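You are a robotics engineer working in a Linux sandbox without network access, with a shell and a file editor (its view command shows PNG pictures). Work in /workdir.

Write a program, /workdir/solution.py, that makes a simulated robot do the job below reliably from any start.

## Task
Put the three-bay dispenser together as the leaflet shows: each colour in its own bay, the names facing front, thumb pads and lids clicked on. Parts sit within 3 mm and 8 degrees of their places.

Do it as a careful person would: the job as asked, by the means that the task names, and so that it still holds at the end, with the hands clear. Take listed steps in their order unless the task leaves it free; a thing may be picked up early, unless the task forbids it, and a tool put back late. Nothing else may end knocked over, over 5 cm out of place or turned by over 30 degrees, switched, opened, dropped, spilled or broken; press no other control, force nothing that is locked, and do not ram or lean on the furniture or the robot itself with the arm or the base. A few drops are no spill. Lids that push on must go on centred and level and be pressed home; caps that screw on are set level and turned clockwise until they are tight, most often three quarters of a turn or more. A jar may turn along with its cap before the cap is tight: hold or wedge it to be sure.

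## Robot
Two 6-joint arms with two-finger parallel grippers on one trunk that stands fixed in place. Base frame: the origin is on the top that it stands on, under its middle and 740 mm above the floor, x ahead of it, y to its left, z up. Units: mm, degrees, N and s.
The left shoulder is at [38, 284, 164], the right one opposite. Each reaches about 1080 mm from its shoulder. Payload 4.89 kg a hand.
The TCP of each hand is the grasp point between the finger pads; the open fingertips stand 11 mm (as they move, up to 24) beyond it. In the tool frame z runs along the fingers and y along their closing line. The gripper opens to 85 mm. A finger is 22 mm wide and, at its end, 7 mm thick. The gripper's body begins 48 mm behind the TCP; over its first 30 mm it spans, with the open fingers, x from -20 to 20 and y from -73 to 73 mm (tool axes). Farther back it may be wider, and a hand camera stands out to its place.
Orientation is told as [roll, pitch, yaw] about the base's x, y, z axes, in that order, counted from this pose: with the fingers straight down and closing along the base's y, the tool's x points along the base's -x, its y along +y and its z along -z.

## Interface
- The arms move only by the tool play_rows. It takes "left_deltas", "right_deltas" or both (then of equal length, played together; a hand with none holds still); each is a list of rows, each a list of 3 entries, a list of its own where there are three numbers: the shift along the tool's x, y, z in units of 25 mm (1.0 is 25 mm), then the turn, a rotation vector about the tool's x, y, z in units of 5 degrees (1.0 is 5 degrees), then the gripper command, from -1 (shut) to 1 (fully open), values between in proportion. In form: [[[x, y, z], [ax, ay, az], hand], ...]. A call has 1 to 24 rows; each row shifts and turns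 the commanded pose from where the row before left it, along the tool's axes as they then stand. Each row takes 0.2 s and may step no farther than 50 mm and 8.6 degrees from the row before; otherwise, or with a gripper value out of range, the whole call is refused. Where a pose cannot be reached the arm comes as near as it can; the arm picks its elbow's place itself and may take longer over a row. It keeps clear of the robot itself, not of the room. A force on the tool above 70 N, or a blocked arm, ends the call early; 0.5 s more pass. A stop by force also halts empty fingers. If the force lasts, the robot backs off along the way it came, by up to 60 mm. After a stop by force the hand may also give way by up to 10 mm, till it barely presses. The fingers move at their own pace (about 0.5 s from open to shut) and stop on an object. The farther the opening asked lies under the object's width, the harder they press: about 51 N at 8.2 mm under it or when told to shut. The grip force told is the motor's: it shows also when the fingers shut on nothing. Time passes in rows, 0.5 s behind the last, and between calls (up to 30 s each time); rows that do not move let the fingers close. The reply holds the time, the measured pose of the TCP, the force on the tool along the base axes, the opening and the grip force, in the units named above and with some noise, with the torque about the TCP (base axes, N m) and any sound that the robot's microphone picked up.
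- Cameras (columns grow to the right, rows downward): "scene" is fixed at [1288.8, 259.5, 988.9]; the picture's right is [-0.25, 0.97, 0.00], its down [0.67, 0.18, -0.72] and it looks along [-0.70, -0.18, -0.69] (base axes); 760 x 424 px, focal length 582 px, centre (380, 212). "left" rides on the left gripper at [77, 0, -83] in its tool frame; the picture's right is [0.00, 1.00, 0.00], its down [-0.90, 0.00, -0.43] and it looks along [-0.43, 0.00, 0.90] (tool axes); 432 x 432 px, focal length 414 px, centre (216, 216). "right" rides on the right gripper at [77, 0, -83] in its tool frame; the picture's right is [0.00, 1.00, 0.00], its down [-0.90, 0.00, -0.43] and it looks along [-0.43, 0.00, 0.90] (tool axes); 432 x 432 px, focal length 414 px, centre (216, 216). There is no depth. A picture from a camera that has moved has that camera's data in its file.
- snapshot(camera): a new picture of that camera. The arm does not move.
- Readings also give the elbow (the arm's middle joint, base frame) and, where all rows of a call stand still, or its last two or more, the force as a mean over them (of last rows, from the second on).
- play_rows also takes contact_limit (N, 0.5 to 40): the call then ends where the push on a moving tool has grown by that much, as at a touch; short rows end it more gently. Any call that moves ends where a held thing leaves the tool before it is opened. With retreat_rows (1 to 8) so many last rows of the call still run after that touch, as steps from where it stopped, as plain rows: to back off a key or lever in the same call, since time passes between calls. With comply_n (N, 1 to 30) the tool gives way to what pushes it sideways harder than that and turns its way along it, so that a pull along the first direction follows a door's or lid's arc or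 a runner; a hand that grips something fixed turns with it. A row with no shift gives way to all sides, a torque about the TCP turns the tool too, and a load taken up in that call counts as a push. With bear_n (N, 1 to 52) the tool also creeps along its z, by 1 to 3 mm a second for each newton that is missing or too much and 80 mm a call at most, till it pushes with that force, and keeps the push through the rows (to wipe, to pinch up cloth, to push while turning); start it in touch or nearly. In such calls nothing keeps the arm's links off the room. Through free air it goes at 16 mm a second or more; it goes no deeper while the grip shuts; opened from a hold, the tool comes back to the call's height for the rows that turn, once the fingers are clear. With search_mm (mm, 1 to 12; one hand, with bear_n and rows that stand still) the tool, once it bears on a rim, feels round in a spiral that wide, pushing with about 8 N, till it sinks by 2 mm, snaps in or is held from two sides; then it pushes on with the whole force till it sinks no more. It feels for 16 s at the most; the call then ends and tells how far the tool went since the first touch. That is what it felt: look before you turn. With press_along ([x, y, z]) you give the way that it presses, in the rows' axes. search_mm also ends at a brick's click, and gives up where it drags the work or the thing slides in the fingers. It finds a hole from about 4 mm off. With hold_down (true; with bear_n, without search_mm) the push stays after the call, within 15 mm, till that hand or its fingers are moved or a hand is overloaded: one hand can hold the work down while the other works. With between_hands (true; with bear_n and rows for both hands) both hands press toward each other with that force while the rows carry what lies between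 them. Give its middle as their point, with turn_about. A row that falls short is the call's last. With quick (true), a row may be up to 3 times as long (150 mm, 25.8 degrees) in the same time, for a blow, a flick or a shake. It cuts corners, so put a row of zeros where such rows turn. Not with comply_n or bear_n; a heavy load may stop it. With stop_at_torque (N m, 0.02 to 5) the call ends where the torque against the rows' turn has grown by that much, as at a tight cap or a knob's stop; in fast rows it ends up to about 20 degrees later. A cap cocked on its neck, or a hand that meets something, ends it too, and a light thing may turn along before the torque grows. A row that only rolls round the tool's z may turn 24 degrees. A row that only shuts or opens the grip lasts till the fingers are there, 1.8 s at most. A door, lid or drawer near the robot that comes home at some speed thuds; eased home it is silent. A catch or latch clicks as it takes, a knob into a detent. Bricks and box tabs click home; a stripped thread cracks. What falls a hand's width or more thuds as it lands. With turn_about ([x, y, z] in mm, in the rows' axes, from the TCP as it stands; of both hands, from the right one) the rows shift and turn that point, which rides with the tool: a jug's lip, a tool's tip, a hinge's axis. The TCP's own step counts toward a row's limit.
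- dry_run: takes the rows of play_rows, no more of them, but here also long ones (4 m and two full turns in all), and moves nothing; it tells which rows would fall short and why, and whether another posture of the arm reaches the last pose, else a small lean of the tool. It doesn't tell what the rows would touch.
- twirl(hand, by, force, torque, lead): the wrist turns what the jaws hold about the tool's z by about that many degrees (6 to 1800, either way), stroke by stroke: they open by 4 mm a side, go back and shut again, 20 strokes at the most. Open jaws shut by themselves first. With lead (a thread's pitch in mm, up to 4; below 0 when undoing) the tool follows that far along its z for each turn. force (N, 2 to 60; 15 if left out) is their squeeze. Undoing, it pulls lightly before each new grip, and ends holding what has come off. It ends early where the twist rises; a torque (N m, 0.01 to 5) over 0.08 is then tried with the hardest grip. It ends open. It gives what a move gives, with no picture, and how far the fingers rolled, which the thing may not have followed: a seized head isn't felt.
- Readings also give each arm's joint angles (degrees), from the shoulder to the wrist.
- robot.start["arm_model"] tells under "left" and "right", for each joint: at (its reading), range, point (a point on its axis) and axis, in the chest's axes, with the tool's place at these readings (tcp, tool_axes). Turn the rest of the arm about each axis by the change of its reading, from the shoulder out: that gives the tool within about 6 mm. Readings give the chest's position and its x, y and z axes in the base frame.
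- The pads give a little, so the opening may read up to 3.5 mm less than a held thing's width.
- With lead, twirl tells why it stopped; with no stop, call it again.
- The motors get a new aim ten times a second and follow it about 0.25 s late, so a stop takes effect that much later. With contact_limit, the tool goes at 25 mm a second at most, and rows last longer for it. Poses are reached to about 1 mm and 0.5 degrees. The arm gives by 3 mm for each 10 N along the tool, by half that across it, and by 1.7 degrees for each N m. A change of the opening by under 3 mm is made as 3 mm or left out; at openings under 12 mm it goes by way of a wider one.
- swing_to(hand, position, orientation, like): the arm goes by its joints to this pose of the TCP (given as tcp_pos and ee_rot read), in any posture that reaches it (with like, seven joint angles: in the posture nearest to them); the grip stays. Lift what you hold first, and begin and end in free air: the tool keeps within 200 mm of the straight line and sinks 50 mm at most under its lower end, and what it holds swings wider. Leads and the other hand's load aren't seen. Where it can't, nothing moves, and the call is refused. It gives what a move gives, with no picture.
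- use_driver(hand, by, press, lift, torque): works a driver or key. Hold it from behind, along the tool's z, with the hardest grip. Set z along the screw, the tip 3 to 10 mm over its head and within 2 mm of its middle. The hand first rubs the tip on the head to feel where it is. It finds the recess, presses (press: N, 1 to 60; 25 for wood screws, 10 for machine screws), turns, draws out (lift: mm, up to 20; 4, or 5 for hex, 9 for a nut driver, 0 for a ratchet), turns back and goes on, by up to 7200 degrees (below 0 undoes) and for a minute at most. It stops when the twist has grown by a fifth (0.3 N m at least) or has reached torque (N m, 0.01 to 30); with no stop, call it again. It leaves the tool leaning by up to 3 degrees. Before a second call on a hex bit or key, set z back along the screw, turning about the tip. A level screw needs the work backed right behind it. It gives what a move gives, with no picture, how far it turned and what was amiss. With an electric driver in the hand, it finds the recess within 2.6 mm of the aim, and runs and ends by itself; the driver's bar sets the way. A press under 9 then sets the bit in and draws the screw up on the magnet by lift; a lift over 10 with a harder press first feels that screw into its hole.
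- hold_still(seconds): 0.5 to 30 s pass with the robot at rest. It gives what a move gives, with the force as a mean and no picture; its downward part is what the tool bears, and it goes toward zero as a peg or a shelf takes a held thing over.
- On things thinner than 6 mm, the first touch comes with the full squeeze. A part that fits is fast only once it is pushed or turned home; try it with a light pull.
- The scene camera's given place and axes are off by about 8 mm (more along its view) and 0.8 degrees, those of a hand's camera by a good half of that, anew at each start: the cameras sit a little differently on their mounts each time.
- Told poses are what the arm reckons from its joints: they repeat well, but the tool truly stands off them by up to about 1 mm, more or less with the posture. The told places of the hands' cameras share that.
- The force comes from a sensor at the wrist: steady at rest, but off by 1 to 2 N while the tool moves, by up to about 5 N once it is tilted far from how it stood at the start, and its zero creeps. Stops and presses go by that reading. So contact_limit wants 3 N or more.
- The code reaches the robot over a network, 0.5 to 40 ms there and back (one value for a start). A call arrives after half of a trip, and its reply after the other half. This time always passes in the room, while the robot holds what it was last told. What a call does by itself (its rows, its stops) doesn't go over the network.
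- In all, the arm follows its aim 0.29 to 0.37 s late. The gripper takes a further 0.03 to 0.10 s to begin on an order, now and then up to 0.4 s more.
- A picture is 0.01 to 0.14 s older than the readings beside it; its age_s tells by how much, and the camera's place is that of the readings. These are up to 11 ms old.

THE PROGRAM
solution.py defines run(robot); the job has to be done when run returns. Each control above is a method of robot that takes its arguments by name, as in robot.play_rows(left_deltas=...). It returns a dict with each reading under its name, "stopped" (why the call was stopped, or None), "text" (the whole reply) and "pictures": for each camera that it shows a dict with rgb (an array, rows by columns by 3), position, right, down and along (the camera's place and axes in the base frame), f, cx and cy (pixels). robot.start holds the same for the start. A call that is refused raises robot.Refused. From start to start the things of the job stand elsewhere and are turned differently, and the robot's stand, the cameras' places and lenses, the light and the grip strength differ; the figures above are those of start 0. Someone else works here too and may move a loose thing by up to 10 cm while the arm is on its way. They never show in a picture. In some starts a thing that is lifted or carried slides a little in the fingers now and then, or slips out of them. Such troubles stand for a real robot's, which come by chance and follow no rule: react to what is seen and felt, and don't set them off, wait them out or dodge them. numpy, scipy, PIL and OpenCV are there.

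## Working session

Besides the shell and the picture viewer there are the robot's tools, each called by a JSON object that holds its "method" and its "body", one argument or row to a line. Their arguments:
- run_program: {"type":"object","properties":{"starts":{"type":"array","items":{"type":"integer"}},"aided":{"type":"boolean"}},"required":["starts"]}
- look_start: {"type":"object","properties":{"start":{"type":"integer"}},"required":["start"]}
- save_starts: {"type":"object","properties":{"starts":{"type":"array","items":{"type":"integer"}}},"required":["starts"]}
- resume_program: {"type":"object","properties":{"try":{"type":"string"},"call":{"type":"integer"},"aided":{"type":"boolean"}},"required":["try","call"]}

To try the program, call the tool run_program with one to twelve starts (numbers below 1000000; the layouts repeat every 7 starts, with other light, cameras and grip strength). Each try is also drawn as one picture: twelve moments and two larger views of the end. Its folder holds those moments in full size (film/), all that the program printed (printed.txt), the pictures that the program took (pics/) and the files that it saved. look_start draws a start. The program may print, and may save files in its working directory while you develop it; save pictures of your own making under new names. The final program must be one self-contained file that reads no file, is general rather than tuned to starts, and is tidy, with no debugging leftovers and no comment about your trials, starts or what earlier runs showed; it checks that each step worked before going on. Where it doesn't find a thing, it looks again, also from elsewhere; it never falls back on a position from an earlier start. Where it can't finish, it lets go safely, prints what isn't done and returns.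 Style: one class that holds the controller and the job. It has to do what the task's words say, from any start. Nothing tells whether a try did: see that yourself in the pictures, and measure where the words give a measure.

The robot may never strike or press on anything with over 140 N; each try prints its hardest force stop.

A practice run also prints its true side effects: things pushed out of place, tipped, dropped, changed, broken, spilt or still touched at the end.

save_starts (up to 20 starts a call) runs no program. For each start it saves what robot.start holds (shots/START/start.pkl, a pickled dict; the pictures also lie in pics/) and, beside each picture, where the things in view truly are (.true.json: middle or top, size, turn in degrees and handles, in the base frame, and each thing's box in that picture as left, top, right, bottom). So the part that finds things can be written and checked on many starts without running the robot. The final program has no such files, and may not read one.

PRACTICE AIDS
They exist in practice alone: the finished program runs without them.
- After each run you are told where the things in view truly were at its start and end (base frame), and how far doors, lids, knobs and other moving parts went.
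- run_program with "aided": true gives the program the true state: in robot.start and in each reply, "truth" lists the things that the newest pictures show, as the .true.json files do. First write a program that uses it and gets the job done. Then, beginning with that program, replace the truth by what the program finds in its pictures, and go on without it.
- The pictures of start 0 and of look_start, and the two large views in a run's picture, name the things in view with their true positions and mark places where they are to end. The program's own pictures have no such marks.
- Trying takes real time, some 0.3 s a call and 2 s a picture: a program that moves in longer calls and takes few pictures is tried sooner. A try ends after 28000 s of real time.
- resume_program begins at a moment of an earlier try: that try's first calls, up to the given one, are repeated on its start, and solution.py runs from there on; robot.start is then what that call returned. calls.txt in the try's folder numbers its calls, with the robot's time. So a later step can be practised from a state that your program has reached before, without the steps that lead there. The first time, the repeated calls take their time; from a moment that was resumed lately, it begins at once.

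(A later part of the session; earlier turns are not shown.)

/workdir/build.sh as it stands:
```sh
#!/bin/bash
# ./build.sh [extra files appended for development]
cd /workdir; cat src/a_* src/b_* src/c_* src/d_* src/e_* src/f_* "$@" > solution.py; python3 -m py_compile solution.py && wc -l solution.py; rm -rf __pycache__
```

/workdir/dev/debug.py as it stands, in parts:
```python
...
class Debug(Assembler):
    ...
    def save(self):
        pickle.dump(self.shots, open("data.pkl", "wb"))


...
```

View /tmp/m.png

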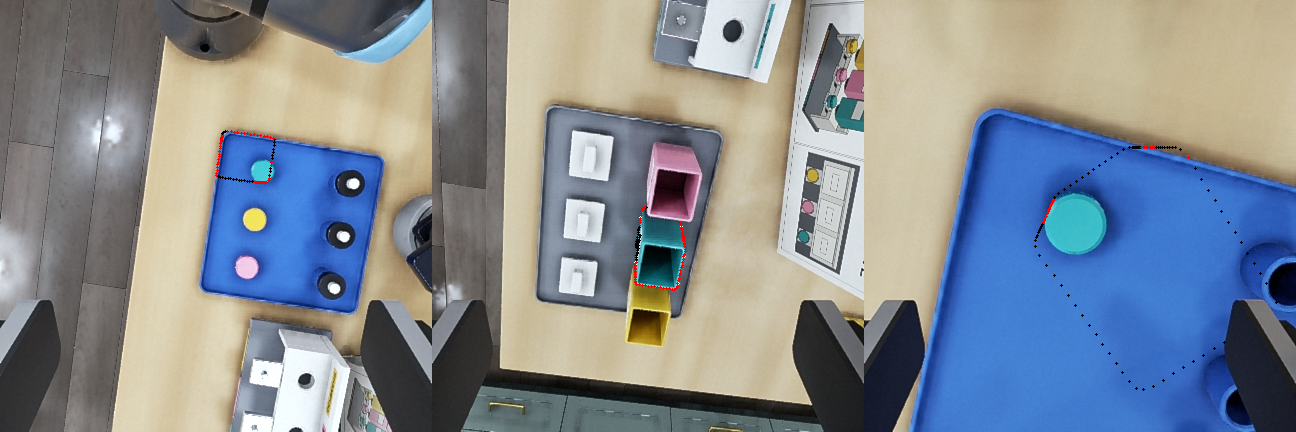

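{"method": "run_program", "body": {
  "starts": [39,50,51,52,53,54,55,56,57,58,59,60]
}}

```text
start 39: the program ran to its end; ended at 738 s after 605 calls; force stops 0; side effects: none; picture: runs/025_start39/film.png
truly, at the start (base frame, mm): dispenser frame middle [311.0, 72.0, 56.0], turned 44.0 degrees; dispenser pump middle [65.0, -128.0, 37.0], turned 45.0 degrees; shampoo chamber middle [616.0, 356.0, 54.0], turned 45.0 degrees; dispenser pump middle [111.0, -82.0, 37.0], turned 45.0 degrees; rinse chamber middle [489.0, 227.0, 54.0], turned 45.0 degrees; dispenser pump middle [157.0, -37.0, 37.0], turned 45.0 degrees; gel chamber middle [552.0, 291.0, 54.0], turned 45.0 degrees; chamber lid middle [560.0, 157.0, 17.0], turned 45.0 degrees; yellow thumb pad middle [185.0, -157.0, 13.0], turned 45.0 degrees; chamber lid middle [624.0, 221.0, 17.0], turned 45.0 degrees; pink thumb pad middle [231.0, -111.0, 13.0], turned 45.0 degrees; chamber lid middle [687.0, 285.0, 17.0], turned 45.0 degrees; teal thumb pad middle [138.0, -203.0, 13.0], turned 45.0 degrees; dispenser leaflet middle [240.0, 300.0, 133.0], turned 56.0 degrees; dispenser tray middle [588.0, 256.0, 6.0], turned 45.0 degrees
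truly, at the end (base frame, mm): dispenser frame middle [311.0, 72.0, 56.0], turned 44.0 degrees; shampoo chamber middle [253.0, 32.0, 142.0], turned 42.0 degrees; rinse chamber middle [303.0, 81.0, 142.0], turned 44.0 degrees; gel chamber middle [353.0, 129.0, 142.0], turned 44.0 degrees; chamber lid middle [253.0, 32.0, 198.0], turned 42.0 degrees; yellow thumb pad middle [288.0, -5.0, 85.0], turned 88.0 degrees; chamber lid middle [303.0, 81.0, 198.0], turned 44.0 degrees; pink thumb pad middle [339.0, 43.0, 85.0], turned 58.0 degrees; chamber lid middle [353.0, 129.0, 198.0], turned 44.0 degrees; teal thumb pad middle [389.0, 92.0, 85.0], turned 88.0 degrees
The dispenser is put together.

start 50: the program ran to its end; ended at 703 s after 584 calls; force stops 0; side effects: none; picture: runs/025_start50/film.png
truly, at the start (base frame, mm): dispenser frame middle [333.0, -14.0, 56.0], turned 36.0 degrees; dispenser pump middle [65.0, -211.0, 37.0], turned 51.0 degrees; shampoo chamber middle [601.0, 297.0, 54.0], turned 45.0 degrees; dispenser pump middle [106.0, -161.0, 37.0], turned 51.0 degrees; rinse chamber middle [474.0, 170.0, 54.0], turned 45.0 degrees; dispenser pump middle [147.0, -110.0, 37.0], turned 51.0 degrees; gel chamber middle [537.0, 233.0, 54.0], turned 45.0 degrees; chamber lid middle [544.0, 99.0, 17.0], turned 45.0 degrees; yellow thumb pad middle [188.0, -227.0, 13.0], turned 51.0 degrees; chamber lid middle [608.0, 163.0, 17.0], turned 45.0 degrees; pink thumb pad middle [229.0, -176.0, 13.0], turned 51.0 degrees; chamber lid middle [672.0, 226.0, 17.0], turned 45.0 degrees; teal thumb pad middle [146.0, -277.0, 13.0], turned 51.0 degrees; dispenser tray middle [573.0, 198.0, 6.0], turned 45.0 degrees; dispenser leaflet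 middle [207.0, 257.0, 133.0], turned 44.0 degrees
truly, at the end (base frame, mm): dispenser frame middle [333.0, -14.0, 56.0], turned 36.0 degrees; shampoo chamber middle [269.0, -45.0, 142.0], turned 36.0 degrees; rinse chamber middle [326.0, -4.0, 142.0], turned 36.0 degrees; gel chamber middle [382.0, 37.0, 142.0], turned 37.0 degrees; chamber lid middle [269.0, -45.0, 198.0], turned 36.0 degrees; yellow thumb pad middle [300.0, -87.0, 85.0], turned 115.0 degrees; chamber lid middle [326.0, -4.0, 198.0], turned 36.0 degrees; pink thumb pad middle [357.0, -46.0, 85.0], turned -31.0 degrees; chamber lid middle [382.0, 37.0, 198.0], turned 37.0 degrees; teal thumb pad middle [413.0, -4.0, 85.0], turned 116.0 degrees
The dispenser is put together.

start 51: the program ran to its end; ended at 688 s after 559 calls; force stops 0; side effects: none; picture: runs/025_start51/film.png
truly, at the start (base frame, mm): dispenser frame middle [337.0, 8.0, 56.0], turned 24.0 degrees; dispenser pump middle [57.0, -184.0, 37.0], turned 37.0 degrees; shampoo chamber middle [608.0, 287.0, 54.0], turned 46.0 degrees; dispenser pump middle [109.0, -145.0, 37.0], turned 37.0 degrees; rinse chamber middle [481.0, 159.0, 54.0], turned 46.0 degrees; dispenser pump middle [161.0, -106.0, 37.0], turned 37.0 degrees; gel chamber middle [544.0, 223.0, 54.0], turned 46.0 degrees; chamber lid middle [553.0, 89.0, 17.0], turned 46.0 degrees; yellow thumb pad middle [173.0, -229.0, 13.0], turned 37.0 degrees; chamber lid middle [616.0, 153.0, 17.0], turned 46.0 degrees; pink thumb pad middle [224.0, -190.0, 13.0], turned 37.0 degrees; chamber lid middle [679.0, 217.0, 17.0], turned 46.0 degrees; teal thumb pad middle [121.0, -268.0, 13.0], turned 37.0 degrees; dispenser leaflet middle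 [177.0, 245.0, 133.0], turned 38.0 degrees; dispenser tray middle [580.0, 188.0, 6.0], turned 46.0 degrees
truly, at the end (base frame, mm): dispenser frame middle [337.0, 8.0, 56.0], turned 25.0 degrees; shampoo chamber middle [269.0, -10.0, 142.0], turned 24.0 degrees; rinse chamber middle [333.0, 19.0, 142.0], turned 24.0 degrees; gel chamber middle [396.0, 48.0, 142.0], turned 25.0 degrees; chamber lid middle [269.0, -10.0, 198.0], turned 24.0 degrees; yellow thumb pad middle [290.0, -57.0, 85.0], turned 95.0 degrees; chamber lid middle [333.0, 19.0, 198.0], turned 24.0 degrees; pink thumb pad middle [354.0, -28.0, 85.0], turned 64.0 degrees; chamber lid middle [396.0, 48.0, 198.0], turned 25.0 degrees; teal thumb pad middle [418.0, 1.0, 85.0], turned 91.0 degrees
The dispenser is put together.

start 52: the program ran to its end; ended at 661 s after 559 calls; force stops 0; side effects: none; picture: runs/025_start52/film.png
truly, at the start (base frame, mm): dispenser frame middle [371.0, 73.0, 56.0], turned 49.0 degrees; dispenser pump middle [107.0, -164.0, 37.0], turned 56.0 degrees; shampoo chamber middle [591.0, 382.0, 54.0], turned 44.0 degrees; dispenser pump middle [144.0, -111.0, 37.0], turned 56.0 degrees; rinse chamber middle [461.0, 258.0, 54.0], turned 44.0 degrees; dispenser pump middle [180.0, -57.0, 37.0], turned 56.0 degrees; gel chamber middle [526.0, 320.0, 54.0], turned 44.0 degrees; chamber lid middle [531.0, 186.0, 17.0], turned 44.0 degrees; yellow thumb pad middle [231.0, -170.0, 13.0], turned 56.0 degrees; chamber lid middle [596.0, 248.0, 17.0], turned 44.0 degrees; pink thumb pad middle [267.0, -116.0, 13.0], turned 56.0 degrees; chamber lid middle [661.0, 310.0, 17.0], turned 44.0 degrees; teal thumb pad middle [194.0, -223.0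, 13.0], turned 56.0 degrees; dispenser tray middle [561.0, 284.0, 6.0], turned 44.0 degrees; dispenser leaflet middle [201.0, 248.0, 133.0], turned 56.0 degrees
truly, at the end (base frame, mm): dispenser frame middle [371.0, 73.0, 56.0], turned 49.0 degrees; shampoo chamber middle [316.0, 28.0, 142.0], turned 48.0 degrees; rinse chamber middle [361.0, 81.0, 142.0], turned 49.0 degrees; gel chamber middle [408.0, 134.0, 142.0], turned 50.0 degrees; chamber lid middle [316.0, 28.0, 198.0], turned 48.0 degrees; yellow thumb pad middle [354.0, -6.0, 85.0], turned 104.0 degrees; chamber lid middle [361.0, 81.0, 198.0], turned 49.0 degrees; pink thumb pad middle [400.0, 46.0, 85.0], turned 73.0 degrees; chamber lid middle [408.0, 134.0, 198.0], turned 50.0 degrees; teal thumb pad middle [447.0, 99.0, 85.0], turned 134.0 degrees
The dispenser is put together.

start 53: the program ran to its end; ended at 680 s after 568 calls; force stops 0; side effects: none; picture: runs/025_start53/film.png
truly, at the start (base frame, mm): dispenser frame middle [311.0, 72.0, 56.0], turned 44.0 degrees; dispenser pump middle [65.0, -128.0, 37.0], turned 45.0 degrees; shampoo chamber middle [616.0, 356.0, 54.0], turned 45.0 degrees; dispenser pump middle [111.0, -82.0, 37.0], turned 45.0 degrees; rinse chamber middle [489.0, 227.0, 54.0], turned 45.0 degrees; dispenser pump middle [157.0, -37.0, 37.0], turned 45.0 degrees; gel chamber middle [552.0, 291.0, 54.0], turned 45.0 degrees; chamber lid middle [560.0, 157.0, 17.0], turned 45.0 degrees; yellow thumb pad middle [185.0, -157.0, 13.0], turned 45.0 degrees; chamber lid middle [624.0, 221.0, 17.0], turned 45.0 degrees; pink thumb pad middle [231.0, -111.0, 13.0], turned 45.0 degrees; chamber lid middle [687.0, 285.0, 17.0], turned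 45.0 degrees; teal thumb pad middle [138.0, -203.0, 13.0], turned 45.0 degrees; dispenser leaflet middle [240.0, 300.0, 133.0], turned 56.0 degrees; dispenser tray middle [588.0, 256.0, 6.0], turned 45.0 degrees
truly, at the end (base frame, mm): dispenser frame middle [311.0, 72.0, 56.0], turned 44.0 degrees; shampoo chamber middle [253.0, 33.0, 142.0], turned 43.0 degrees; rinse chamber middle [302.0, 80.0, 142.0], turned 44.0 degrees; gel chamber middle [353.0, 131.0, 142.0], turned 44.0 degrees; chamber lid middle [253.0, 33.0, 198.0], turned 43.0 degrees; yellow thumb pad middle [288.0, -5.0, 85.0], turned 90.0 degrees; chamber lid middle [302.0, 80.0, 198.0], turned 44.0 degrees; pink thumb pad middle [338.0, 44.0, 85.0], turned 59.0 degrees; chamber lid middle [353.0, 131.0, 198.0], turned 44.0 degrees; teal thumb pad middle [389.0, 92.0, 85.0], turned 87.0 degrees
The dispenser is put together.

start 54: the program ran to its end; ended at 869 s after 711 calls; force stops 0; side effects: none; picture: runs/025_start54/film.png
truly, at the start (base frame, mm): dispenser frame middle [350.0, 49.0, 56.0], turned 57.0 degrees; dispenser pump middle [70.0, -138.0, 37.0], turned 45.0 degrees; shampoo chamber middle [601.0, 368.0, 54.0], turned 45.0 degrees; dispenser pump middle [116.0, -92.0, 37.0], turned 45.0 degrees; rinse chamber middle [474.0, 240.0, 54.0], turned 45.0 degrees; dispenser pump middle [162.0, -46.0, 37.0], turned 45.0 degrees; gel chamber middle [537.0, 304.0, 54.0], turned 45.0 degrees; chamber lid middle [544.0, 170.0, 17.0], turned 45.0 degrees; yellow thumb pad middle [190.0, -166.0, 13.0], turned 45.0 degrees; chamber lid middle [608.0, 233.0, 17.0], turned 45.0 degrees; pink thumb pad middle [236.0, -120.0, 13.0], turned 45.0 degrees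; chamber lid middle [672.0, 297.0, 17.0], turned 45.0 degrees; teal thumb pad middle [144.0, -212.0, 13.0], turned 45.0 degrees; dispenser leaflet middle [146.0, 238.0, 133.0], turned 53.0 degrees; dispenser tray middle [573.0, 269.0, 6.0], turned 45.0 degrees
truly, at the end (base frame, mm): dispenser frame middle [350.0, 49.0, 56.0], turned 57.0 degrees; shampoo chamber middle [302.0, -4.0, 142.0], turned 57.0 degrees; rinse chamber middle [340.0, 55.0, 142.0], turned 57.0 degrees; gel chamber middle [376.0, 114.0, 142.0], turned 58.0 degrees; chamber lid middle [302.0, -4.0, 198.0], turned 57.0 degrees; yellow thumb pad middle [346.0, -32.0, 85.0], turned -17.0 degrees; chamber lid middle [340.0, 55.0, 198.0], turned 57.0 degrees; pink thumb pad middle [383.0, 27.0, 85.0], turned 35.0 degrees; chamber lid middle [376.0, 114.0, 198.0], turned 58.0 degrees; teal thumb pad middle [421.0, 86.0, 85.0], turned -46.0 degrees
Looking again: the pump slipped out of the fingers.
Looking again: the pump slipped out of the fingers.
The dispenser is put together.

start 55: the program ran to its end; ended at 737 s after 605 calls; force stops 0; side effects: none; picture: runs/025_start55/film.png
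truly, at the start (base frame, mm): dispenser frame middle [343.0, -14.0, 56.0], turned 45.0 degrees; dispenser pump middle [62.0, -175.0, 37.0], turned 37.0 degrees; shampoo chamber middle [601.0, 297.0, 54.0], turned 45.0 degrees; dispenser pump middle [114.0, -136.0, 37.0], turned 37.0 degrees; rinse chamber middle [474.0, 170.0, 54.0], turned 45.0 degrees; dispenser pump middle [166.0, -96.0, 37.0], turned 37.0 degrees; gel chamber middle [537.0, 233.0, 54.0], turned 45.0 degrees; chamber lid middle [544.0, 99.0, 17.0], turned 45.0 degrees; yellow thumb pad middle [177.0, -219.0, 13.0], turned 37.0 degrees; chamber lid middle [608.0, 163.0, 17.0], turned 45.0 degrees; pink thumb pad middle [229.0, -180.0, 13.0], turned 37.0 degrees; chamber lid middle [672.0, 226.0, 17.0], turned 45.0 degrees; teal thumb pad middle [125.0, -258.0, 13.0], turned 37.0 degrees; dispenser tray middle [573.0, 198.0, 6.0], turned 45.0 degrees
truly, at the end (base frame, mm): dispenser frame middle [344.0, -14.0, 56.0], turned 45.0 degrees; shampoo chamber middle [286.0, -55.0, 142.0], turned 45.0 degrees; rinse chamber middle [335.0, -5.0, 142.0], turned 45.0 degrees; gel chamber middle [385.0, 44.0, 142.0], turned 45.0 degrees; chamber lid middle [286.0, -55.0, 198.0], turned 45.0 degrees; yellow thumb pad middle [322.0, -92.0, 85.0], turned 113.0 degrees; chamber lid middle [335.0, -5.0, 198.0], turned 45.0 degrees; pink thumb pad middle [372.0, -42.0, 85.0], turned -41.0 degrees; chamber lid middle [385.0, 44.0, 198.0], turned 45.0 degrees; teal thumb pad middle [421.0, 7.0, 85.0], turned 147.0 degrees
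Looking again: the pad slipped out of the fingers.
The dispenser is put together.

start 56: the program ran to its end; ended at 680 s after 551 calls; force stops 0; side effects: none; picture: runs/025_start56/film.png
truly, at the start (base frame, mm): dispenser frame middle [324.0, 20.0, 56.0], turned 55.0 degrees; dispenser pump middle [76.0, -207.0, 37.0], turned 48.0 degrees; shampoo chamber middle [601.0, 297.0, 54.0], turned 45.0 degrees; dispenser pump middle [119.0, -159.0, 37.0], turned 48.0 degrees; rinse chamber middle [474.0, 170.0, 54.0], turned 45.0 degrees; dispenser pump middle [163.0, -111.0, 37.0], turned 48.0 degrees; gel chamber middle [537.0, 233.0, 54.0], turned 45.0 degrees; chamber lid middle [544.0, 99.0, 17.0], turned 45.0 degrees; yellow thumb pad middle [197.0, -230.0, 13.0], turned 48.0 degrees; chamber lid middle [608.0, 163.0, 17.0], turned 45.0 degrees; pink thumb pad middle [241.0, -181.0, 13.0], turned 48.0 degrees; chamber lid middle [672.0, 226.0, 17.0], turned 45.0 degrees; teal thumb pad middle [153.0, -278.0, 13.0], turned 48.0 degrees; dispenser tray middle [573.0, 198.0, 6.0], turned 45.0 degrees; dispenser leaflet middle [189.0, 244.0, 133.0], turned 56.0 degrees; yellow t-shirt middle [423.0, 611.0, 32.0], its own corners (two of the hem, then the upper outer ends) [[481.0, 560.0, 2.0], [426.0, 603.0, 1.0], [453.0, 714.0, 1.0], [412.0, 523.0, 1.0]], the middle of its top edge [377.0, 693.0, 2.0], 20% lying open
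truly, at the end (base frame, mm): dispenser frame middle [324.0, 21.0, 56.0], turned 55.0 degrees; shampoo chamber middle [274.0, -29.0, 142.0], turned 54.0 degrees; rinse chamber middle [313.0, 27.0, 142.0], turned 54.0 degrees; gel chamber middle [355.0, 85.0, 142.0], turned 55.0 degrees; chamber lid middle [274.0, -29.0, 198.0], turned 54.0 degrees; yellow thumb pad middle [316.0, -59.0, 85.0], turned 133.0 degrees; chamber lid middle [313.0, 27.0, 198.0], turned 54.0 degrees; pink thumb pad middle [356.0, -2.0, 85.0], turned 129.0 degrees; chamber lid middle [355.0, 85.0, 198.0], turned 55.0 degrees; teal thumb pad middle [396.0, 55.0, 85.0], turned 133.0 degrees
The dispenser is put together.

start 57: the program ran to its end; ended at 733 s after 617 calls; force stops 0; side effects: none; picture: runs/025_start57/film.png
truly, at the start (base frame, mm): dispenser frame middle [333.0, -14.0, 56.0], turned 36.0 degrees; dispenser pump middle [65.0, -211.0, 37.0], turned 51.0 degrees; shampoo chamber middle [601.0, 297.0, 54.0], turned 45.0 degrees; dispenser pump middle [106.0, -161.0, 37.0], turned 51.0 degrees; rinse chamber middle [474.0, 170.0, 54.0], turned 45.0 degrees; dispenser pump middle [147.0, -110.0, 37.0], turned 51.0 degrees; gel chamber middle [537.0, 233.0, 54.0], turned 45.0 degrees; chamber lid middle [544.0, 99.0, 17.0], turned 45.0 degrees; yellow thumb pad middle [188.0, -227.0, 13.0], turned 51.0 degrees; chamber lid middle [608.0, 163.0, 17.0], turned 45.0 degrees; pink thumb pad middle [229.0, -176.0, 13.0], turned 51.0 degrees; chamber lid middle [672.0, 226.0, 17.0], turned 45.0 degrees; teal thumb pad middle [146.0, -277.0, 13.0], turned 51.0 degrees; dispenser tray middle [573.0, 198.0, 6.0], turned 45.0 degrees; dispenser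 leaflet middle [207.0, 257.0, 133.0], turned 44.0 degrees
truly, at the end (base frame, mm): dispenser frame middle [333.0, -14.0, 56.0], turned 36.0 degrees; shampoo chamber middle [271.0, -46.0, 142.0], turned 36.0 degrees; rinse chamber middle [326.0, -4.0, 142.0], turned 36.0 degrees; gel chamber middle [383.0, 38.0, 142.0], turned 37.0 degrees; chamber lid middle [271.0, -46.0, 198.0], turned 36.0 degrees; yellow thumb pad middle [300.0, -87.0, 85.0], turned 117.0 degrees; chamber lid middle [326.0, -4.0, 198.0], turned 36.0 degrees; pink thumb pad middle [357.0, -46.0, 85.0], turned -32.0 degrees; chamber lid middle [383.0, 38.0, 198.0], turned 37.0 degrees; teal thumb pad middle [413.0, -4.0, 85.0], turned 115.0 degrees
The dispenser is put together.

start 58: the program ran to its end; ended at 722 s after 603 calls; force stops 0; side effects: none; picture: runs/025_start58/film.png
truly, at the start (base frame, mm): dispenser frame middle [337.0, 8.0, 56.0], turned 24.0 degrees; dispenser pump middle [57.0, -184.0, 37.0], turned 37.0 degrees; shampoo chamber middle [608.0, 287.0, 54.0], turned 46.0 degrees; dispenser pump middle [109.0, -145.0, 37.0], turned 37.0 degrees; rinse chamber middle [481.0, 159.0, 54.0], turned 46.0 degrees; dispenser pump middle [161.0, -106.0, 37.0], turned 37.0 degrees; gel chamber middle [544.0, 223.0, 54.0], turned 46.0 degrees; chamber lid middle [553.0, 89.0, 17.0], turned 46.0 degrees; yellow thumb pad middle [173.0, -229.0, 13.0], turned 37.0 degrees; chamber lid middle [616.0, 153.0, 17.0], turned 46.0 degrees; pink thumb pad middle [224.0, -190.0, 13.0], turned 37.0 degrees; chamber lid middle [679.0, 217.0, 17.0], turned 46.0 degrees; teal thumb pad middle [121.0, -268.0, 13.0], turned 37.0 degrees; dispenser leaflet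 middle [177.0, 245.0, 133.0], turned 38.0 degrees; dispenser tray middle [580.0, 188.0, 6.0], turned 46.0 degrees
truly, at the end (base frame, mm): dispenser frame middle [294.0, 64.0, 56.0], turned 23.0 degrees; shampoo chamber middle [224.0, 49.0, 142.0], turned 22.0 degrees; rinse chamber middle [289.0, 75.0, 142.0], turned 23.0 degrees; gel chamber middle [353.0, 102.0, 142.0], turned 22.0 degrees; chamber lid middle [224.0, 49.0, 198.0], turned 22.0 degrees; yellow thumb pad middle [244.0, 1.0, 85.0], turned 88.0 degrees; chamber lid middle [289.0, 75.0, 198.0], turned 23.0 degrees; pink thumb pad middle [309.0, 28.0, 85.0], turned 90.0 degrees; chamber lid middle [353.0, 102.0, 198.0], turned 22.0 degrees; teal thumb pad middle [374.0, 54.0, 85.0], turned 86.0 degrees
The dispenser is put together.

start 59: the program ran to its end; ended at 710 s after 593 calls; force stops 0; side effects: none; picture: runs/025_start59/film.png
truly, at the start (base frame, mm): dispenser frame middle [371.0, 73.0, 56.0], turned 49.0 degrees; dispenser pump middle [107.0, -164.0, 37.0], turned 56.0 degrees; shampoo chamber middle [591.0, 382.0, 54.0], turned 44.0 degrees; dispenser pump middle [144.0, -111.0, 37.0], turned 56.0 degrees; rinse chamber middle [461.0, 258.0, 54.0], turned 44.0 degrees; dispenser pump middle [180.0, -57.0, 37.0], turned 56.0 degrees; gel chamber middle [526.0, 320.0, 54.0], turned 44.0 degrees; chamber lid middle [531.0, 186.0, 17.0], turned 44.0 degrees; yellow thumb pad middle [231.0, -170.0, 13.0], turned 56.0 degrees; chamber lid middle [596.0, 248.0, 17.0], turned 44.0 degrees; pink thumb pad middle [267.0, -116.0, 13.0], turned 56.0 degrees; chamber lid middle [661.0, 310.0, 17.0], turned 44.0 degrees; teal thumb pad middle [194.0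, -223.0, 13.0], turned 56.0 degrees; dispenser tray middle [561.0, 284.0, 6.0], turned 44.0 degrees; dispenser leaflet middle [201.0, 248.0, 133.0], turned 56.0 degrees
truly, at the end (base frame, mm): dispenser frame middle [371.0, 73.0, 56.0], turned 49.0 degrees; shampoo chamber middle [316.0, 28.0, 142.0], turned 48.0 degrees; rinse chamber middle [362.0, 81.0, 142.0], turned 48.0 degrees; gel chamber middle [408.0, 134.0, 142.0], turned 48.0 degrees; chamber lid middle [316.0, 29.0, 199.0], turned 48.0 degrees; yellow thumb pad middle [354.0, -6.0, 85.0], turned 105.0 degrees; chamber lid middle [362.0, 81.0, 198.0], turned 48.0 degrees; pink thumb pad middle [400.0, 47.0, 85.0], turned 47.0 degrees; chamber lid middle [408.0, 134.0, 198.0], turned 48.0 degrees; teal thumb pad middle [447.0, 99.0, 85.0], turned 134.0 degrees
Looking again: the pad is no longer where it was.
The dispenser is put together.

start 60: the program ran to its end; ended at 701 s after 572 calls; force stops 0; side effects: none; picture: runs/025_start60/film.png
truly, at the start (base frame, mm): dispenser frame middle [311.0, 72.0, 56.0], turned 44.0 degrees; dispenser pump middle [65.0, -128.0, 37.0], turned 45.0 degrees; shampoo chamber middle [616.0, 356.0, 54.0], turned 45.0 degrees; dispenser pump middle [111.0, -82.0, 37.0], turned 45.0 degrees; rinse chamber middle [489.0, 227.0, 54.0], turned 45.0 degrees; dispenser pump middle [157.0, -37.0, 37.0], turned 45.0 degrees; gel chamber middle [552.0, 291.0, 54.0], turned 45.0 degrees; chamber lid middle [560.0, 157.0, 17.0], turned 45.0 degrees; yellow thumb pad middle [185.0, -157.0, 13.0], turned 45.0 degrees; chamber lid middle [624.0, 221.0, 17.0], turned 45.0 degrees; pink thumb pad middle [231.0, -111.0, 13.0], turned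 45.0 degrees; chamber lid middle [687.0, 285.0, 17.0], turned 45.0 degrees; teal thumb pad middle [138.0, -203.0, 13.0], turned 45.0 degrees; dispenser tray middle [588.0, 256.0, 6.0], turned 45.0 degrees; dispenser leaflet middle [240.0, 300.0, 133.0], turned 56.0 degrees
truly, at the end (base frame, mm): dispenser frame middle [311.0, 72.0, 56.0], turned 44.0 degrees; shampoo chamber middle [252.0, 32.0, 142.0], turned 43.0 degrees; rinse chamber middle [303.0, 81.0, 142.0], turned 44.0 degrees; gel chamber middle [352.0, 130.0, 142.0], turned 44.0 degrees; chamber lid middle [252.0, 32.0, 198.0], turned 43.0 degrees; yellow thumb pad middle [288.0, -5.0, 85.0], turned 91.0 degrees; chamber lid middle [303.0, 81.0, 198.0], turned 44.0 degrees; pink thumb pad middle [339.0, 44.0, 85.0], turned 59.0 degrees; chamber lid middle [352.0, 130.0, 198.0], turned 44.0 degrees; teal thumb pad middle [389.0, 92.0, 85.0], turned 86.0 degrees
The dispenser is put together.
```

```bash
cd /workdir && cmp solution.py /tmp/solution_025.py && python3 - <<'E'
import numpy as np
from PIL import Image,ImageDraw
import glob
D={39:[(311,72,44),[(253,32,42),(303,81,44),(353,129,44)],[(288,-5),(339,43),(389,92)]],
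50:[(333,-14,36),[(269,-45,36),(326,-4,36),(382,37,37)],[(300,-87),(357,-46),(413,-4)]],
51:[(337,8,25),[(269,-10,24),(333,19,24),(396,48,25)],[(290,-57),(354,-28),(418,1)]],
52:[(371,73,49),[(316,28,48),(361,81,49),(408,134,50)],[(354,-6),(400,46),(447,99)]],
53:[(311,72,44),[(253,33,43),(302,80,44),(353,131,44)],[(288,-5),(338,44),(389,92)]],
54:[(350,49,57),[(302,-4,57),(340,55,57),(376,114,58)],[(346,-32),(383,27),(421,86)]],
55:[(344,-14,45),[(286,-55,45),(335,-5,45),(385,44,45)],[(322,-92),(372,-42),(421,7)]],
56:[(324,21,55),[(274,-29,54),(313,27,54),(355,85,55)],[(316,-59),(356,-2),(396,55)]],
57:[(333,-14,36),[(271,-46,36),(326,-4,36),(383,38,37)],[(300,-87),(357,-46),(413,-4)]],
58:[(294,64,23),[(224,49,22),(289,75,23),(353,102,22)],[(244,1),(309,28),(374,54)]],
59:[(371,73,49),[(316,29,48),(362,81,48),(408,134,48)],[(354,-6),(400,47),(447,99)]],
60:[(311,72,44),[(252,32,43),(303,81,44),(352,130,44)],[(288,-5),(339,44),(389,92)]]}
w=[]
for s,(f,ch,pa) in D.items():
    a=np.radians(f[2]); R=np.array([[np.cos(a),-np.sin(a)],[np.sin(a),np.cos(a)]])
    e=lambda ps,y:max(np.linalg.norm(np.array(p[:2])-f[:2]-R@(x,y)) for p,x in zip(ps,(-70,0,70)))
    w.append((e(ch,12.8),e(pa,-39.2),max(abs(p[2]-f[2]) for p in ch)))
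print('worst chamber/lid mm, pad mm, degrees:',np.max(w,0).round(1))
fs=sorted(glob.glob('runs/025_start58/pics/*_right.png'))[1:13]
im=Image.new('RGB',(1080,360))
for i,f in enumerate(fs):
    t=Image.open(f).convert('RGB').resize((180,180)); ImageDraw.Draw(t).text((3,3),f[-13:-10],fill=(255,0,0)); im.paste(t,(i%6*180,i//6*180))
im.save('/tmp/m.png')
E
sed -i 's/^PLACE, YAW = .*/PLACE, YAW = (316, 28.5), 48/' dev/probe2.py && cat src/a_geometry.py dev/probe2.py > solution.py && echo probe
```

```text
worst chamber/lid mm, pad mm, degrees: [2.5 1.6 2. ]
probe
```

{"method": "resume_program", "body": {
  "try": "025_start59",
  "call": 593,
  "aided": true
}}

```text
start 59: the program ran to its end; ended at 730 s after 20 calls; force stops 0; side effects: dp lid shampoo is still touched; picture: runs/026_start59/film.png
truly, at the start (base frame, mm): dispenser frame middle [371.0, 73.0, 56.0], turned 49.0 degrees; dispenser pump middle [107.0, -164.0, 37.0], turned 56.0 degrees; shampoo chamber middle [591.0, 382.0, 54.0], turned 44.0 degrees; dispenser pump middle [144.0, -111.0, 37.0], turned 56.0 degrees; rinse chamber middle [461.0, 258.0, 54.0], turned 44.0 degrees; dispenser pump middle [180.0, -57.0, 37.0], turned 56.0 degrees; gel chamber middle [526.0, 320.0, 54.0], turned 44.0 degrees; chamber lid middle [531.0, 186.0, 17.0], turned 44.0 degrees; yellow thumb pad middle [231.0, -170.0, 13.0], turned 56.0 degrees; chamber lid middle [596.0, 248.0, 17.0], turned 44.0 degrees; pink thumb pad middle [267.0, -116.0, 13.0], turned 56.0 degrees; chamber lid middle [661.0, 310.0, 17.0], turned 44.0 degrees; teal thumb pad middle [194.0, -223.0, 13.0], turned 56.0 degrees; dispenser tray middle [561.0, 284.0, 6.0], turned 44.0 degrees; dispenser leaflet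 middle [201.0, 248.0, 133.0], turned 56.0 degrees
truly, at the end (base frame, mm): dispenser frame middle [371.0, 73.0, 56.0], turned 49.0 degrees; shampoo chamber middle [316.0, 28.0, 166.0], turned 48.0 degrees; rinse chamber middle [362.0, 81.0, 142.0], turned 48.0 degrees; gel chamber middle [408.0, 134.0, 142.0], turned 48.0 degrees; chamber lid middle [316.0, 29.0, 222.0], turned 48.0 degrees; yellow thumb pad middle [354.0, -6.0, 85.0], turned 105.0 degrees; chamber lid middle [362.0, 81.0, 198.0], turned 48.0 degrees; pink thumb pad middle [400.0, 47.0, 85.0], turned 47.0 degrees; chamber lid middle [408.0, 134.0, 198.0], turned 48.0 degrees; teal thumb pad middle [447.0, 99.0, 85.0], turned 134.0 degrees; dispenser leaflet middle [201.0, 248.0, 133.0], turned 56.0 degrees; dispenser fittings tray middle [189.0, -141.0, 16.0], turned 56.0 degrees; dispenser tray middle [561.0, 284.0, 6.0], turned 44.0 degrees
[('shampoo c', [316.0, 28.0, 142.0], 0), ('rinse cha', [362.0, 81.0, 142.0], 0), ('gel chamb', [408.0, 134.0, 142.0], 0), ('chamber l', [316.0, 29.0, 199.0], 0), ('chamber l', [362.0, 81.0, 198.0], 0), ('chamber l', [408.0, 134.0, 198.0], 0)]
z 224.5 f -1.0 w 13.9 heard None; z 226.4 f -1.2 w 13.9 heard None; z 228.5 f -1.3 w 13.9 heard None; z 230.6 f -1.4 w 13.9 heard None; z 232.4 f -1.5 w 13.9 heard None; z 234.7 f -1.5 w 13.9 heard None; z 236.5 f -1.6 w 13.9 heard None; z 238.4 f -1.8 w 13.9 heard None; z 240.7 f -1.7 w 13.9 heard None; z 242.3 f -1.8 w 13.9 heard None; z 244.6 f -2.1 w 13.9 heard None; z 246.4 f -1.9 w 13.9 heard None; 
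[('shampoo c', [316.0, 28.0, 166.0], 0), ('rinse cha', [362.0, 81.0, 142.0], 0), ('gel chamb', [408.0, 134.0, 142.0], 0), ('chamber l', [316.0, 29.0, 222.0], 0), ('chamber l', [362.0, 81.0, 198.0], 0), ('chamber l', [408.0, 134.0, 198.0], 0)]
```

```bash
cd /workdir && ./build.sh && cmp solution.py /tmp/solution_025.py && cmp solution.py runs/025_start60/solution.py && echo "final program restored, same as the one tried"; grep -n -i -E "debug|truth|pickle|open\(|PLACE, YAW" solution.py
```

```text
1438 solution.py
final program restored, same as the one tried
```

View /tmp/m.png

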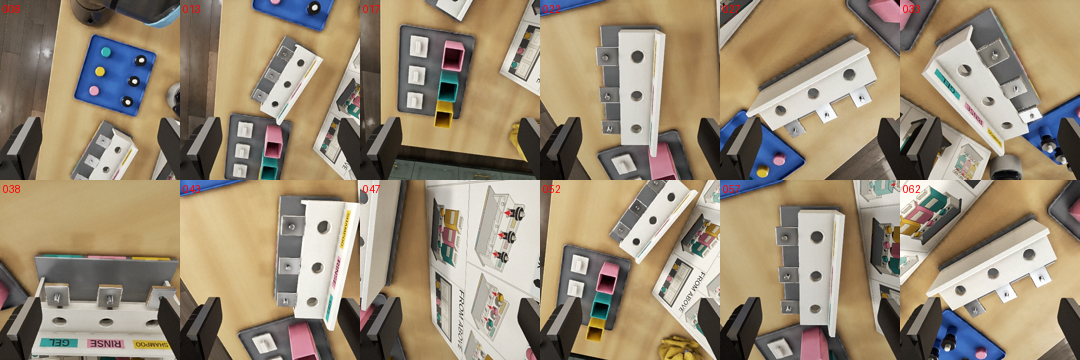

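```bash
cd /workdir && cmp solution.py runs/025_start60/solution.py && echo "identical to the tried file"; tail -4 solution.py; cat runs/025_start*/printed.txt | sort | uniq -c; grep -l slipped runs/025_start*/printed.txt
```

```text
identical to the tried file


def run(robot):
    Assembler(robot).run()
      1 Looking again: the pad is no longer where it was.
      1 Looking again: the pad slipped out of the fingers.
      2 Looking again: the pump slipped out of the fingers.
     12 The dispenser is put together.
runs/025_start54/printed.txt
runs/025_start55/printed.txt
```

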